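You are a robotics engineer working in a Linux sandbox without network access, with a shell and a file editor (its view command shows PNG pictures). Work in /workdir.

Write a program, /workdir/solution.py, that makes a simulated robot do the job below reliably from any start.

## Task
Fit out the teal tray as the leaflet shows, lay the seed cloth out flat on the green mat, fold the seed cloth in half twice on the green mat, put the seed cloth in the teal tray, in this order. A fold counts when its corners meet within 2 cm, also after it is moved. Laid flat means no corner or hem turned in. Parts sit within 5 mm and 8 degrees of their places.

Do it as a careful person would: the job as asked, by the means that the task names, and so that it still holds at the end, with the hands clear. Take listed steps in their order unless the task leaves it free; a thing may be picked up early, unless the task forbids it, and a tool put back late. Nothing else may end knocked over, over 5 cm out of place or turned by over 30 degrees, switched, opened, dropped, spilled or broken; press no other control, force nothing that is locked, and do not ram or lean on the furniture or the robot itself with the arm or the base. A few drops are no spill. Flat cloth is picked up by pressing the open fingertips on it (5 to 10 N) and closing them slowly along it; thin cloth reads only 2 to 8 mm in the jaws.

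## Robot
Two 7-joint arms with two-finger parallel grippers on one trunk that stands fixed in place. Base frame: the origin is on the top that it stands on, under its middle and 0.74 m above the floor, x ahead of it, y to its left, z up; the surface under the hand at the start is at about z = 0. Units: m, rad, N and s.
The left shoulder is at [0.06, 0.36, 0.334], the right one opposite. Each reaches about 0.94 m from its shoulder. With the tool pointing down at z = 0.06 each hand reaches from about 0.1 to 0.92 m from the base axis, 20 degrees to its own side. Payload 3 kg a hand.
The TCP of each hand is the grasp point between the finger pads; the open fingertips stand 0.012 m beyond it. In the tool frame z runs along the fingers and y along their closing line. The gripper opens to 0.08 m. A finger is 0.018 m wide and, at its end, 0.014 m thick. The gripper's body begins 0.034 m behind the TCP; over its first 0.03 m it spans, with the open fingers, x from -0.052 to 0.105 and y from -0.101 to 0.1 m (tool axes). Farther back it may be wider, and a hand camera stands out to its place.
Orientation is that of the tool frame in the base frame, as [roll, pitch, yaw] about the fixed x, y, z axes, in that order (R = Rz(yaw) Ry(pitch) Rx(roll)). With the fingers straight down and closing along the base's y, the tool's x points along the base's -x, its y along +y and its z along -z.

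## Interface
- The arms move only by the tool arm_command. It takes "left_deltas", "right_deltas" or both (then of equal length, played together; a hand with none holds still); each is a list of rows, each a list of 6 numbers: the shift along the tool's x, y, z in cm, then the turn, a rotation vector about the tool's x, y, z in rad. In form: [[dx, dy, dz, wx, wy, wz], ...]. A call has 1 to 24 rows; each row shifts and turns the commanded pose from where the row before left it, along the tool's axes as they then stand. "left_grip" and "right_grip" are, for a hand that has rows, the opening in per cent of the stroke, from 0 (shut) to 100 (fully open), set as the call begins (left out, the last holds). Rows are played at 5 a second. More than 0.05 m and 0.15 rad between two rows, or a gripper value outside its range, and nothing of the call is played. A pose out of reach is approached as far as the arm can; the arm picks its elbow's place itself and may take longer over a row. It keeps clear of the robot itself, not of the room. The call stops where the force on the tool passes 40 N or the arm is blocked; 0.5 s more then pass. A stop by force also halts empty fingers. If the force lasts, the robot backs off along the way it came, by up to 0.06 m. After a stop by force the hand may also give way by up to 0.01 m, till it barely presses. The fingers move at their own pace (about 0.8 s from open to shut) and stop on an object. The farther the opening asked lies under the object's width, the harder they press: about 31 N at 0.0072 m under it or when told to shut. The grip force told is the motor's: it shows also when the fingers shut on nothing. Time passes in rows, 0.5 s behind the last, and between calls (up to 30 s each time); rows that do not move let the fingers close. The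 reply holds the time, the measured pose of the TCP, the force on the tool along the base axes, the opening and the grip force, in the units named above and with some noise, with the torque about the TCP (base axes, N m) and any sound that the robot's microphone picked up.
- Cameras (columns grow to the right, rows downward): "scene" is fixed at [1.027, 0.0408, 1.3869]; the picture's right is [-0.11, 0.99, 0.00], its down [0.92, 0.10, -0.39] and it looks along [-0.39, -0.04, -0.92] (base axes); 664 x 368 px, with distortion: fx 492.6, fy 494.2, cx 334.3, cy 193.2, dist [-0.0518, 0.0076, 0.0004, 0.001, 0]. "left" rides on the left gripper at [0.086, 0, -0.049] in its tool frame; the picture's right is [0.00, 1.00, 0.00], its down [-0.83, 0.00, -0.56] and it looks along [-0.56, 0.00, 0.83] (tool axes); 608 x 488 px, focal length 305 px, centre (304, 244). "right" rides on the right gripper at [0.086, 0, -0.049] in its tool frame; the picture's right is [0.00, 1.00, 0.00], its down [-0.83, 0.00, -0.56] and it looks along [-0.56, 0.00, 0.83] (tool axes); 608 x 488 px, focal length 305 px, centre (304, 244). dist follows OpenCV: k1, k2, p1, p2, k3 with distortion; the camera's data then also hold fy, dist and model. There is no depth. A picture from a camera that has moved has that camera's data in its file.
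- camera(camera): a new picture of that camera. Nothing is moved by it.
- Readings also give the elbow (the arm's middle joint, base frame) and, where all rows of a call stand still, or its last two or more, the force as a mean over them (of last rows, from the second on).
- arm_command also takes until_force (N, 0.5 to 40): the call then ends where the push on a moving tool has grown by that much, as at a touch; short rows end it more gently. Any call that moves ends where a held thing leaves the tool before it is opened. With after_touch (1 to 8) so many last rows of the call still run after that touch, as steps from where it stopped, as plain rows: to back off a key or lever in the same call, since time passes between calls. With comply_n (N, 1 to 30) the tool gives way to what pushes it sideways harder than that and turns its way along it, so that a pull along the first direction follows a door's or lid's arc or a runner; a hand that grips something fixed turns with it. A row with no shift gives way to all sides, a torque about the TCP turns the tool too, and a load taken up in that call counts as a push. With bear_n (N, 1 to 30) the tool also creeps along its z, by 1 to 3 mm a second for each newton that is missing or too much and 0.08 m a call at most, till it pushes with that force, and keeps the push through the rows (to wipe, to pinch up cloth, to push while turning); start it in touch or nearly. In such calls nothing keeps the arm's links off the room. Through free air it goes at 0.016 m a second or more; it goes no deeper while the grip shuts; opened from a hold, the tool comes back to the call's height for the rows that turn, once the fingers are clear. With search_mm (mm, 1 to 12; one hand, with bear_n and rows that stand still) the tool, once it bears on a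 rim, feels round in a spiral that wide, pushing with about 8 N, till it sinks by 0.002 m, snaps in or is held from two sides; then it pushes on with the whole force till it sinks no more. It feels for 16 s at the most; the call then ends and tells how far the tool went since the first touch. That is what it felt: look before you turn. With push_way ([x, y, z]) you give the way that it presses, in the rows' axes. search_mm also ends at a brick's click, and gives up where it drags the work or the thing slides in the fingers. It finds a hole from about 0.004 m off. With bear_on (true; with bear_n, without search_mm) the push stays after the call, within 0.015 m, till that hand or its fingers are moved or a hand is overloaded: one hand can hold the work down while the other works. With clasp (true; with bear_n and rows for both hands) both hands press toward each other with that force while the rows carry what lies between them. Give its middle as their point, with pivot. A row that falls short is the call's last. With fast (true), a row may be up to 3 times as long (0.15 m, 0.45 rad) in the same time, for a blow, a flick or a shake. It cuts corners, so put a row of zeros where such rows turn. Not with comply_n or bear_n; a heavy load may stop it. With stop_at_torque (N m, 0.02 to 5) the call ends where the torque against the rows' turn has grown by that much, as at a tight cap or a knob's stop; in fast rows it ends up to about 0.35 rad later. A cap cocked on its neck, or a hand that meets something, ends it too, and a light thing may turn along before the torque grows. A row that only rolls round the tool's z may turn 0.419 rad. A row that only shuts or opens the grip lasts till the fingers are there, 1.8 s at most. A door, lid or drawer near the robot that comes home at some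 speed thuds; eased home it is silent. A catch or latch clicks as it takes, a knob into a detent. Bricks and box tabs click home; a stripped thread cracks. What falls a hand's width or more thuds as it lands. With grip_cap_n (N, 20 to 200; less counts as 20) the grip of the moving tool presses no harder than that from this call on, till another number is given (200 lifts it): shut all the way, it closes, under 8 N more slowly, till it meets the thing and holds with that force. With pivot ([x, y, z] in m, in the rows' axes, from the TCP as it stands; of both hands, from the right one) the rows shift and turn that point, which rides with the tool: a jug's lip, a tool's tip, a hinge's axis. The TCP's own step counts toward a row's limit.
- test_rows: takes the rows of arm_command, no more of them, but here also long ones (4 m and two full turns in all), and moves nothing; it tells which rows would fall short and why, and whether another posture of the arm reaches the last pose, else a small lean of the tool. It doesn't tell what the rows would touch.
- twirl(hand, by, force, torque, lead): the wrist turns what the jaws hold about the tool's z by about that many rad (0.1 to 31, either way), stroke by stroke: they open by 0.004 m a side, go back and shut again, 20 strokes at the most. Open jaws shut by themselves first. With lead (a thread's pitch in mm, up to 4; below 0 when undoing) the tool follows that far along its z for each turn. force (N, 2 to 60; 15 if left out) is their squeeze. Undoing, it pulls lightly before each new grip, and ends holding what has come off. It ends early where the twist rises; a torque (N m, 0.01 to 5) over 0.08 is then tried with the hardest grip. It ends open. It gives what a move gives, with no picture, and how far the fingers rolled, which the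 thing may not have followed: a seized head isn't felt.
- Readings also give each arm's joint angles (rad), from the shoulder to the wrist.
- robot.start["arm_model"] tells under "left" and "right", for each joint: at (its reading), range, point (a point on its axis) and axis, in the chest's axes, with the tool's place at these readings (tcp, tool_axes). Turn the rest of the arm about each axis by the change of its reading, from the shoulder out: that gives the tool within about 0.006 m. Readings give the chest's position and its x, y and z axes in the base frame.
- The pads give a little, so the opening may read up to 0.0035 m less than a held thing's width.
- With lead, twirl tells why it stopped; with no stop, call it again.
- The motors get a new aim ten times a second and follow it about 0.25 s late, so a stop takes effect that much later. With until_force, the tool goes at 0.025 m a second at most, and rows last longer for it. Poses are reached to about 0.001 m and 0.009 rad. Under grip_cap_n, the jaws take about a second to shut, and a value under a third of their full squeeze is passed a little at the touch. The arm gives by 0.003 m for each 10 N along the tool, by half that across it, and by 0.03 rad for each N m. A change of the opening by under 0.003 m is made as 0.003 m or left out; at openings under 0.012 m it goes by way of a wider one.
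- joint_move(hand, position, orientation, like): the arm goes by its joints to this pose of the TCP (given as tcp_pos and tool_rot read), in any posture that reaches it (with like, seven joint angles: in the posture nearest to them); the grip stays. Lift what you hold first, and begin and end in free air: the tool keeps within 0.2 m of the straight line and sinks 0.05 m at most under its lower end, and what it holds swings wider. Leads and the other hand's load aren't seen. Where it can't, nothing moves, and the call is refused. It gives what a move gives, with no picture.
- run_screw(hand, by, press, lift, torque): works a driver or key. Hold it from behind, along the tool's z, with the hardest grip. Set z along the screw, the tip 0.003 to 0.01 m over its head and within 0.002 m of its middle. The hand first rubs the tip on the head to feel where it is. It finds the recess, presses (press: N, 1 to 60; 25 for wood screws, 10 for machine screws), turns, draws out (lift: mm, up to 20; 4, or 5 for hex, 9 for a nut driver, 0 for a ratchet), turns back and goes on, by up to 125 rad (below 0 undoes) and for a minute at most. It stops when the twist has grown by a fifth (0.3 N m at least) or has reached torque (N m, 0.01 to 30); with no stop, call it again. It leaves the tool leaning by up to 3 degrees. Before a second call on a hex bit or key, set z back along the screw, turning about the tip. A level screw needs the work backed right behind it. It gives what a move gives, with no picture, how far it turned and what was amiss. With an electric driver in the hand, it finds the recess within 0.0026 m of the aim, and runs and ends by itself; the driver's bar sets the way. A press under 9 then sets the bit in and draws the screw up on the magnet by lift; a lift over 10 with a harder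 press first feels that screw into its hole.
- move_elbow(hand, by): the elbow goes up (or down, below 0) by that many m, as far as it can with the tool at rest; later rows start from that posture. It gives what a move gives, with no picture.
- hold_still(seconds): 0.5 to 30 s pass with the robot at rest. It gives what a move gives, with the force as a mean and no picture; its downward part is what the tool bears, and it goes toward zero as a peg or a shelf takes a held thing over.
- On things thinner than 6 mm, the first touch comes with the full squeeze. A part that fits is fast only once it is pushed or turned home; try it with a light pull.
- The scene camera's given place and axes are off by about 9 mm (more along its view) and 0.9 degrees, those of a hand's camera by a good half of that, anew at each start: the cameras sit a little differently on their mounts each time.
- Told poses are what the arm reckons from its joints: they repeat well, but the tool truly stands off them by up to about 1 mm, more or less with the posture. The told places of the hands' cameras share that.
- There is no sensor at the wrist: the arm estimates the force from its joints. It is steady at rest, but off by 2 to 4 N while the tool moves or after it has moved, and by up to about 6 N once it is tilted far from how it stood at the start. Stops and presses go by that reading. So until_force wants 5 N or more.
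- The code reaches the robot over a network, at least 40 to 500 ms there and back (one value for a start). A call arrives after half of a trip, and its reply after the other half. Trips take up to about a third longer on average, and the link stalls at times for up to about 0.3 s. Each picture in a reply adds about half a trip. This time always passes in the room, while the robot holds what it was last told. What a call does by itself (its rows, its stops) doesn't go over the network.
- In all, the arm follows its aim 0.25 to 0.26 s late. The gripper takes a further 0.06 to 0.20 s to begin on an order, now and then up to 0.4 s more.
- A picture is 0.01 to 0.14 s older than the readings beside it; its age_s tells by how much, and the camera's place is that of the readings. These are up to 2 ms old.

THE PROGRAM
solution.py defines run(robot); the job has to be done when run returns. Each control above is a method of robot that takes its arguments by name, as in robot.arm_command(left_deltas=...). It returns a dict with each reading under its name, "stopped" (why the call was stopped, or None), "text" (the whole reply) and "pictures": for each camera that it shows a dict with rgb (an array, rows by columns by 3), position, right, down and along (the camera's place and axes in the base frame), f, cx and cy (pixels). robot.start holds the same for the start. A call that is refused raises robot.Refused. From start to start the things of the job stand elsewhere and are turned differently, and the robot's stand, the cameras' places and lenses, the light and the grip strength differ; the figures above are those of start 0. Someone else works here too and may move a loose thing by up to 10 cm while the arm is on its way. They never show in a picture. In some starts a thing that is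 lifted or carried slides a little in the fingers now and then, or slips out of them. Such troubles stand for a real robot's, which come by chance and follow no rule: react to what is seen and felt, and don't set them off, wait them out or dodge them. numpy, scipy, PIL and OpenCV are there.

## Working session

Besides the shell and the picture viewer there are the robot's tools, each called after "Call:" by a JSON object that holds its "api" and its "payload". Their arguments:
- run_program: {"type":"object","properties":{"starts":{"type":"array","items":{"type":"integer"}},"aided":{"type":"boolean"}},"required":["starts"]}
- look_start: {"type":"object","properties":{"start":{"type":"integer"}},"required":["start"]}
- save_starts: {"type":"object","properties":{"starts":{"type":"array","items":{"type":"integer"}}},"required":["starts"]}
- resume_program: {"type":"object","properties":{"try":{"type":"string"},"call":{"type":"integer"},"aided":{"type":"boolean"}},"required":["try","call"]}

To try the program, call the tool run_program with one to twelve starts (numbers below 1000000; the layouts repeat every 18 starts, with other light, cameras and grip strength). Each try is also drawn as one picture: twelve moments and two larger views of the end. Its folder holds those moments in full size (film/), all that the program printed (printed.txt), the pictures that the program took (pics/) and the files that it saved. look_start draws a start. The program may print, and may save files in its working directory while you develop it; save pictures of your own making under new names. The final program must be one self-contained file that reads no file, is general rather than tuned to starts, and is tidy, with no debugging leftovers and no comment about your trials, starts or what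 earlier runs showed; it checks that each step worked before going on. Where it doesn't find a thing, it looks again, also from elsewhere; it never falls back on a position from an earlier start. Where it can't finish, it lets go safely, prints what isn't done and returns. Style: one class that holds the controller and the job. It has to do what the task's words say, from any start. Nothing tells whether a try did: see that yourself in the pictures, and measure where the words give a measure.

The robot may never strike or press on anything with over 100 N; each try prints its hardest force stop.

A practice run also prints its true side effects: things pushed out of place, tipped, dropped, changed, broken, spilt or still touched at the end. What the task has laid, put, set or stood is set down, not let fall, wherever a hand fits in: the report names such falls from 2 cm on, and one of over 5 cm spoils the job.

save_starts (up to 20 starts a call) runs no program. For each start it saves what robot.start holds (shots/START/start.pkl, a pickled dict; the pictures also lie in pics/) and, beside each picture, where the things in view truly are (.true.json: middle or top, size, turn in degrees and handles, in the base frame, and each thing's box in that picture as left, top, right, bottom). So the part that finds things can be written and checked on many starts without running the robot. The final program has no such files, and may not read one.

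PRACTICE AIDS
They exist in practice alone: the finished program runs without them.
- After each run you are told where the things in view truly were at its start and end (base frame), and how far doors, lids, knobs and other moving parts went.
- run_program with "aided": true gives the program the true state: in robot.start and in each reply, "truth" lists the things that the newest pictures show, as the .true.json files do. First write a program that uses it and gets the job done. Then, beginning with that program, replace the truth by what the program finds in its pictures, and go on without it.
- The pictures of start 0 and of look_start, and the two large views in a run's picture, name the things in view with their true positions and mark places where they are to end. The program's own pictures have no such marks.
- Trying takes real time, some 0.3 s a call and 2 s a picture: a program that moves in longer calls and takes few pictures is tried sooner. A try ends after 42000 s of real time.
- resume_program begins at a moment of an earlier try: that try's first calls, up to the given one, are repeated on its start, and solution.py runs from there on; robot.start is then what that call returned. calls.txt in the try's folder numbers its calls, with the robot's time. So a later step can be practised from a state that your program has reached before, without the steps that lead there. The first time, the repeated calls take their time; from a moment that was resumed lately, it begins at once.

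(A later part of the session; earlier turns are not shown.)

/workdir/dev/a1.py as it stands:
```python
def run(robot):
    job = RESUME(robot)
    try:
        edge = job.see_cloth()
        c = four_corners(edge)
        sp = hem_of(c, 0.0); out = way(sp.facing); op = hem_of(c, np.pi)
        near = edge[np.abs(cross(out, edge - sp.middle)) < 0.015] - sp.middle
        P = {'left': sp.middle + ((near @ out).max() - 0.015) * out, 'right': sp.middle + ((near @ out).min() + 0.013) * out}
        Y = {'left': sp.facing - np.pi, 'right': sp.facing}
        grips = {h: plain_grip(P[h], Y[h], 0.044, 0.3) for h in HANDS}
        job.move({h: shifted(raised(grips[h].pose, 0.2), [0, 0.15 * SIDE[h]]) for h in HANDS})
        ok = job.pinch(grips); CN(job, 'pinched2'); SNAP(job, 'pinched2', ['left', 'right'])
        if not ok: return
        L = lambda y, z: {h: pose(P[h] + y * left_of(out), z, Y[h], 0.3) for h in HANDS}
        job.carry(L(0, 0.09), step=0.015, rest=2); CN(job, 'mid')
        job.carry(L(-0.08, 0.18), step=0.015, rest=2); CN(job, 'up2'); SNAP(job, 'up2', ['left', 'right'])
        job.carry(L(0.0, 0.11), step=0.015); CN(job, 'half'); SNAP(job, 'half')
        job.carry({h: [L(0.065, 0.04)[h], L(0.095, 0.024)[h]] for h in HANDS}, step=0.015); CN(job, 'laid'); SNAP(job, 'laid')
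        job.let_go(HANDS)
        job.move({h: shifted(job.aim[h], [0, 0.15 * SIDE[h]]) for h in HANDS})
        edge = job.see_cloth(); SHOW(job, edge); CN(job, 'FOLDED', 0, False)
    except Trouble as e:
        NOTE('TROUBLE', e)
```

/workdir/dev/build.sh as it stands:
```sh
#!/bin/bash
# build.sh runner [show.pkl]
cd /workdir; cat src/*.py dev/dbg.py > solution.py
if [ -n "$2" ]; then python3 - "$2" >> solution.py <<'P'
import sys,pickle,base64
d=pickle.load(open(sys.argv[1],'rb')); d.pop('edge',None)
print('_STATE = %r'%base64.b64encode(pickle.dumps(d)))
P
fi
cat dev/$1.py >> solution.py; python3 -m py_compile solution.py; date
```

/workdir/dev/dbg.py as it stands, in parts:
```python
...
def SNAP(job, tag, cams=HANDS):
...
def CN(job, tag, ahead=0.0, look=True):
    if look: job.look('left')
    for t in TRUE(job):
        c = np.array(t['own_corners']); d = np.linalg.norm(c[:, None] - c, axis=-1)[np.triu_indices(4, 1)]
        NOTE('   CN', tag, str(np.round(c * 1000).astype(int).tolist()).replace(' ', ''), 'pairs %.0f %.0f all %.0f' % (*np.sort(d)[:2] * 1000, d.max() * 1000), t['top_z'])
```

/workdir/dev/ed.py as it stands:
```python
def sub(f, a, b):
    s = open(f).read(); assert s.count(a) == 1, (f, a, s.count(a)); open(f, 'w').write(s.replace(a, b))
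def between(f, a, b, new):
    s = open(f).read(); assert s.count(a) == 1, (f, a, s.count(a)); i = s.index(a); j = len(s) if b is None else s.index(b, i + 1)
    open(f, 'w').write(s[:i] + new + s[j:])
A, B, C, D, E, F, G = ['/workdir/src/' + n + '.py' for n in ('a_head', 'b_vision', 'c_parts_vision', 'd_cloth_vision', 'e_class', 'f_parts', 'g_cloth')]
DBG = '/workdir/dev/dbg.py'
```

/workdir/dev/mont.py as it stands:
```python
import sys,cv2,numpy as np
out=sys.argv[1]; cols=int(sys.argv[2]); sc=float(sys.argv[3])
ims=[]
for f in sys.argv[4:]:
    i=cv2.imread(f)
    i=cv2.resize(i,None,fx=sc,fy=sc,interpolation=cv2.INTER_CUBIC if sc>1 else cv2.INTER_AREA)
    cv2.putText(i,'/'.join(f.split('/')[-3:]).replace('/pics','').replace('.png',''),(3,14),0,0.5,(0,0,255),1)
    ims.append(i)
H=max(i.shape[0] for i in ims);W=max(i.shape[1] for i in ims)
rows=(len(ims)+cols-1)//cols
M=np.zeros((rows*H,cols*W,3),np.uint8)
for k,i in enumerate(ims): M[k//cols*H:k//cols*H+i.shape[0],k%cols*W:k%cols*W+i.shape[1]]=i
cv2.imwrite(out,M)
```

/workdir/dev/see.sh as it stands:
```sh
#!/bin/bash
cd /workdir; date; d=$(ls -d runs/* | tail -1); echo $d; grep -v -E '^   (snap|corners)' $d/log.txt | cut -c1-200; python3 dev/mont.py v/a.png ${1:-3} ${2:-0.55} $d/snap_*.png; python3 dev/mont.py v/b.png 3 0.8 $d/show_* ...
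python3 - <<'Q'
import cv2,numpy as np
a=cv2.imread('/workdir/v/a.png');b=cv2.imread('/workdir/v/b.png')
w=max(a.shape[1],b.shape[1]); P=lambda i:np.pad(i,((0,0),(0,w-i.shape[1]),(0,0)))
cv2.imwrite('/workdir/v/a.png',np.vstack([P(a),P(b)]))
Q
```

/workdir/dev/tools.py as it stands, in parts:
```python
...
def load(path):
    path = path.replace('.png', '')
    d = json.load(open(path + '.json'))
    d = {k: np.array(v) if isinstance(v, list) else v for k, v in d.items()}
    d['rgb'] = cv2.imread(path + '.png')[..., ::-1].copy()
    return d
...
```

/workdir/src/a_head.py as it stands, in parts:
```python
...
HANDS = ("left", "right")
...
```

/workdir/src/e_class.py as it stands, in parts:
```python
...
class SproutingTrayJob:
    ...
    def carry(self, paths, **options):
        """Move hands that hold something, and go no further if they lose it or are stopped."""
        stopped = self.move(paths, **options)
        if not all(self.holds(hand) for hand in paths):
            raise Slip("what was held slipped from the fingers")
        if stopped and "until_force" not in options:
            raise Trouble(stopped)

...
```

View /workdir/v/a.png

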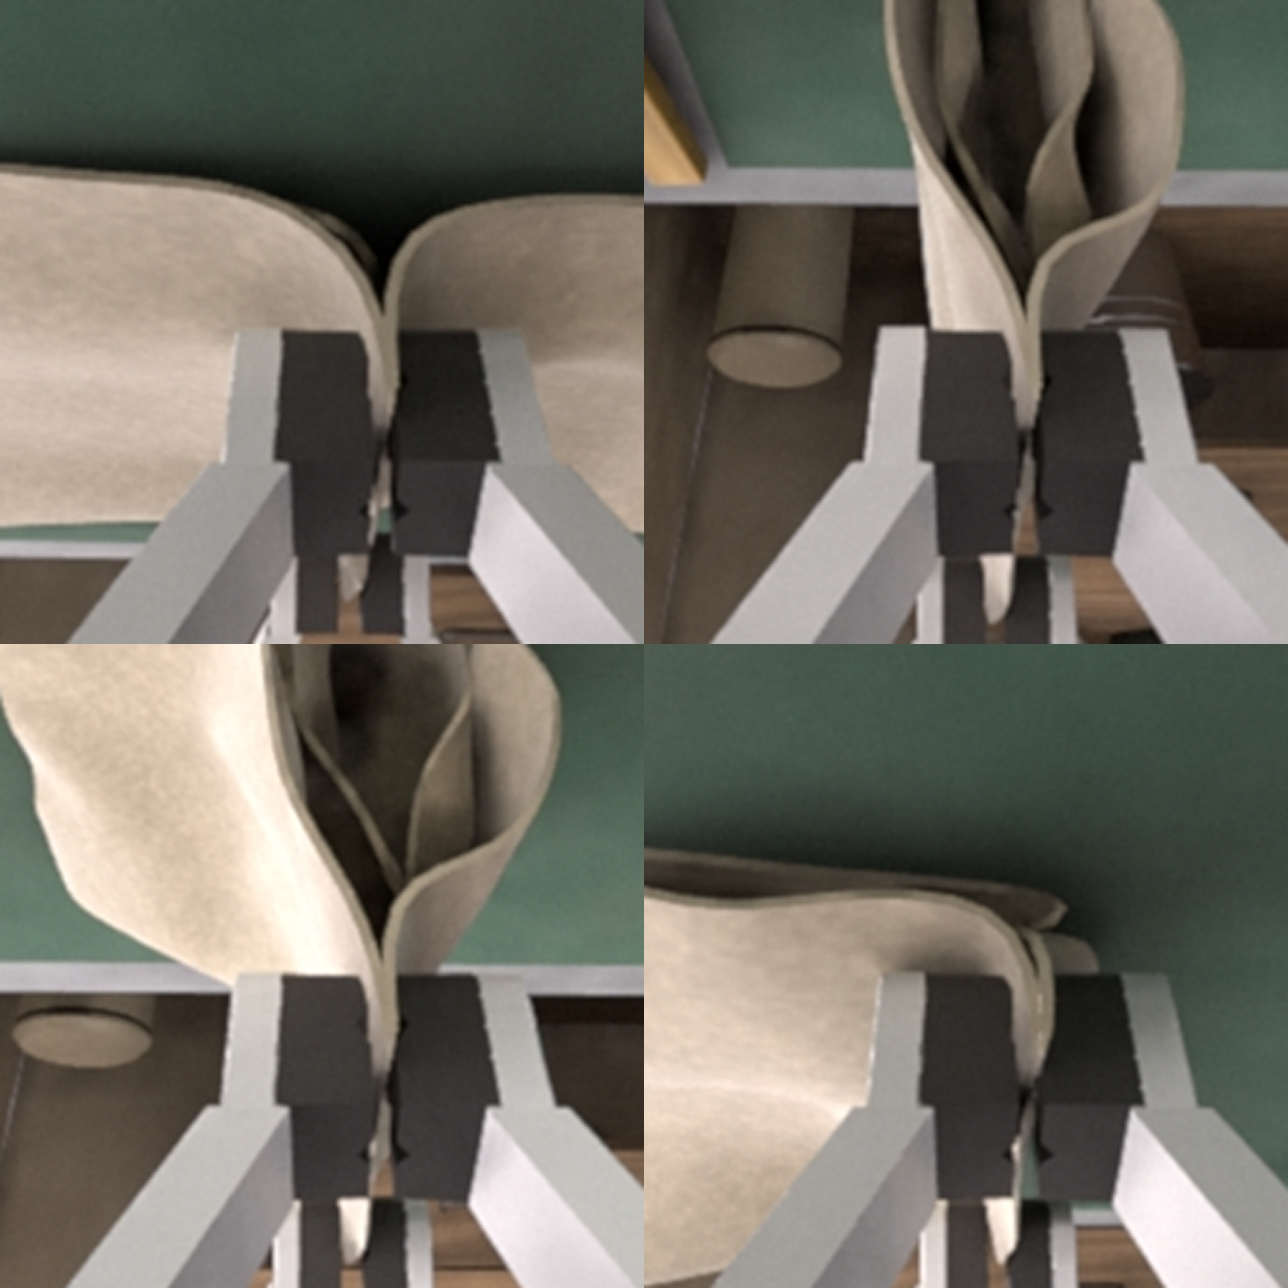

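```bash
cd /workdir && sed -i 's/0.044, 0.3)/0.07, 0.3)/; s/\.min() + 0.013)/.min() + 0.019)/' dev/a1.py && python3 - <<'E'
import sys; sys.path.insert(0,'/workdir/dev')
from ed import *
f='/workdir/dev/a1.py'
between(f,"        job.carry(L(-0.08, 0.18)","        job.let_go","""        job.carry(L(-0.1, 0.165), step=0.015, rest=2); CN(job, 'up2'); SNAP(job, 'up2', ['left', 'right'])
        job.carry({h: [L(-0.06, 0.14)[h], L(-0.01, 0.11)[h]] for h in HANDS}, step=0.015); CN(job, 'half'); SNAP(job, 'half')
        job.carry({h: [L(0.065, 0.04)[h], L(0.095, 0.024)[h]] for h in HANDS}, step=0.015); CN(job, 'laid'); SNAP(job, 'laid')
""")
E
dev/build.sh a1 runs/046_start3/show_02.pkl; cat dev/a1.py | grep -n -E '0.07, 0.3|0.019'
```

```text
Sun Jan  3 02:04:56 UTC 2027
9:        P = {'left': sp.middle + ((near @ out).max() - 0.015) * out, 'right': sp.middle + ((near @ out).min() + 0.019) * out}
11:        grips = {h: plain_grip(P[h], Y[h], 0.07, 0.3) for h in HANDS}
```

Call:
{"api": "resume_program", "payload": {"try": "046_start3", "call": 77, "aided": true}}

```text
start 3: the program ran to its end; ended at 146 s after 34 calls; force stops 0; side effects: none; picture: runs/050_start3/film.png
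truly, at the start (base frame, m): teal tray middle [0.552, 0.326, 0.016], turned 78.0 degrees; bamboo lath middle [0.406, -0.376, 0.018], turned 65.0 degrees; bamboo lath middle [0.549, -0.34, 0.022], turned 79.0 degrees; bamboo lath middle [0.559, -0.287, 0.022], turned 79.0 degrees; bamboo lath middle [0.586, -0.208, 0.015], turned -88.0 degrees; white seed label middle [0.393, -0.252, 0.049], turned 79.0 degrees; seed cloth middle [0.453, -0.013, 0.026], its own corners [[0.55, 0.013, 0.021], [0.487, 0.009, 0.001], [0.355, -0.012, 0.001], [0.481, -0.047, 0.016]], 15% lying open; green mat top [0.51, 0.005, 0.0], turned 90.0 degrees; teal tray top [0.559, 0.324, 0.016], turned 78.0 degrees; parts board middle [0.524, -0.308, 0.014], turned 79.0 degrees
truly, at the end (base frame, m): teal tray middle [0.552, 0.326, 0.016], turned 78.0 degrees; bamboo lath middle [0.406, -0.376, 0.018], turned 65.0 degrees; bamboo lath middle [0.549, -0.34, 0.022], turned 79.0 degrees; bamboo lath middle [0.559, -0.287, 0.022], turned 79.0 degrees; bamboo lath middle [0.586, -0.208, 0.015], turned -88.0 degrees; white seed label middle [0.393, -0.252, 0.049], turned 79.0 degrees; seed cloth middle [0.535, 0.052, 0.004], its own corners [[0.478, -0.04, 0.001], [0.466, -0.012, 0.001], [0.458, -0.026, 0.011], [0.463, -0.025, 0.008]], 27% lying open; green mat top [0.51, 0.005, 0.0], turned 90.0 degrees; teal tray top [0.559, 0.324, 0.016], turned 78.0 degrees; parts board middle [0.524, -0.308, 0.014], turned 79.0 degrees; leaflet middle [0.197, 0.028, 0.133], turned 91.0 degrees
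```

```bash
cd /workdir && dev/see.sh 2 0.85
```

```text
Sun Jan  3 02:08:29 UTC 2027
runs/050_start3
 112.6 pressed   l [598   8  16] F[3 2 5] w69.9 g0 | r [476   6  17] F[-1 -1  5] w69.9 g0 |  rt12
 118.7 pinch     l [598   8  16] F[1 1 8] w4.2 g28 | r [477   7  17] F[ 1 -3  8] w4.9 g5 |  rt34
 119.7 lifted    l [596   9  26] F[ 1  2 -1] w3.9 g28 | r [476   7  28] F[ 0 -2  1] w4.7 g4 |  rt38
   CN pinched2 [[469,141,3],[466,131,5],[458,-119,9],[463,-115,5]] pairs 8 11 all 260 0.044
   CN mid [[469,102,3],[465,93,5],[457,-79,8],[462,-76,4]] pairs 7 10 all 181 0.106
   CN up2 [[481,-87,9],[467,-77,27],[457,-116,29],[466,-107,27]] pairs 13 25 all 43 0.182
   CN half [[476,-69,1],[466,-37,1],[457,-71,7],[463,-66,5]] pairs 8 14 all 36 0.126
   CN laid [[478,-39,1],[466,-12,1],[457,-26,11],[462,-25,8]] pairs 6 15 all 30 0.041
   unwind right [-0.42 -0.18  0.9   2.12  0.1   1.15 -1.14] [ 0.44 -0.1   0.08  2.12 -0.04  1.15 -1.03] [-0. -0.  0. -3.  1.  2.]
   shape [158. 147. 160. 146.] blunt 123 dent 0 bulge 18
show 1  area 0.26 open 0.27
   CN FOLDED [[478,-40,1],[466,-12,1],[458,-26,11],[463,-25,8]] pairs 6 15 all 30 0.019
```

View /workdir/v/a.png

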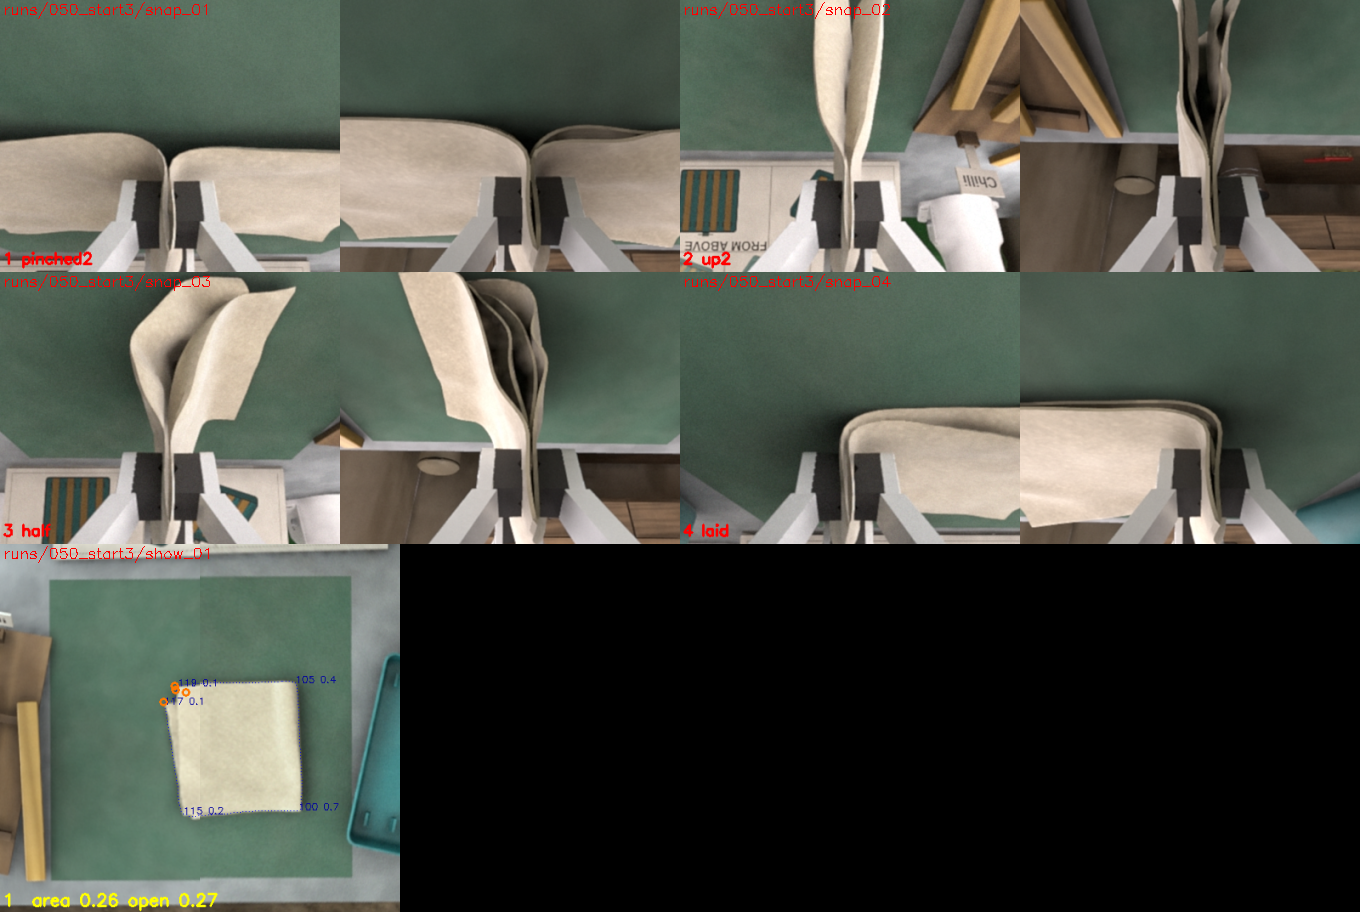

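```bash
cd /workdir && python3 - <<'E'
import glob,pickle,numpy as np
seen={}
for d in sorted(glob.glob('runs/04[14]_start*')):
    fs=sorted(glob.glob(d+'/show_*.pkl'))
    if not fs: continue
    s=pickle.load(open(fs[0],'rb')); l=s['leaflet']; m=s['mat']
    if l is None: print(d,None); continue
    print(d,np.round(m,3),'foot at y-0.17,0,+0.17:',[int(1000*(l.depth-l.normal[1]*(m[1]+y))/l.normal[0]) for y in(-0.17,0,0.17)])
E
python3 dev/mont.py v/a.png 6 0.55 $(ls runs/044_start{1,2,4}/show_0[2-7].png runs/044_start12/show_0[2-7].png 2>/dev/null)
```

```text
runs/041_start0 [ 0.509  0.005 -0.003  0.377] foot at y-0.17,0,+0.17: [251, 293, 336]
runs/041_start1 [0.51  0.004 0.004 0.377] foot at y-0.17,0,+0.17: [307, 279, 250]
runs/041_start11 [ 0.511  0.055 -0.002  0.379] foot at y-0.17,0,+0.17: [320, 290, 260]
runs/041_start12 [ 0.51  -0.095 -0.     0.379] foot at y-0.17,0,+0.17: [285, 303, 321]
runs/041_start13 [ 0.51   0.005 -0.     0.379] foot at y-0.17,0,+0.17: [309, 300, 291]
runs/041_start14 [ 0.51   0.004 -0.002  0.379] foot at y-0.17,0,+0.17: [297, 290, 282]
runs/041_start3 [0.511 0.006 0.005 0.378] foot at y-0.17,0,+0.17: [300, 295, 291]
runs/041_start4 [0.51  0.055 0.001 0.379] foot at y-0.17,0,+0.17: [256, 271, 286]
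runs/041_start7 [ 0.51  -0.096 -0.001  0.379] foot at y-0.17,0,+0.17: [290, 290, 290]
runs/041_start9 [0.51  0.005 0.    0.381] foot at y-0.17,0,+0.17: [260, 257, 254]
runs/044_start0 [ 0.509  0.005 -0.001  0.378] foot at y-0.17,0,+0.17: [254, 295, 336]
runs/044_start1 [0.51  0.004 0.004 0.377] foot at y-0.17,0,+0.17: [307, 280, 253]
runs/044_start11 [ 0.511  0.055 -0.002  0.379] foot at y-0.17,0,+0.17: [320, 290, 260]
runs/044_start12 [ 0.51  -0.095 -0.     0.379] foot at y-0.17,0,+0.17: [283, 303, 322]
runs/044_start13 [ 0.51   0.005 -0.     0.379] foot at y-0.17,0,+0.17: [309, 300, 291]
runs/044_start14 [ 0.51   0.005 -0.003  0.379] foot at y-0.17,0,+0.17: [297, 290, 282]
runs/044_start2 [0.51  0.055 0.    0.378] foot at y-0.17,0,+0.17: [286, 311, 336]
runs/044_start3 [0.511 0.006 0.005 0.377] foot at y-0.17,0,+0.17: [300, 295, 291]
runs/044_start4 [0.51  0.055 0.001 0.379] foot at y-0.17,0,+0.17: [256, 271, 286]
runs/044_start5 [ 0.509 -0.095  0.001  0.379] foot at y-0.17,0,+0.17: [293, 280, 266]
runs/044_start7 [ 0.51  -0.096 -0.001  0.379] foot at y-0.17,0,+0.17: [290, 290, 290]
runs/044_start9 [0.51  0.004 0.    0.379] foot at y-0.17,0,+0.17: [261, 259, 258]
```

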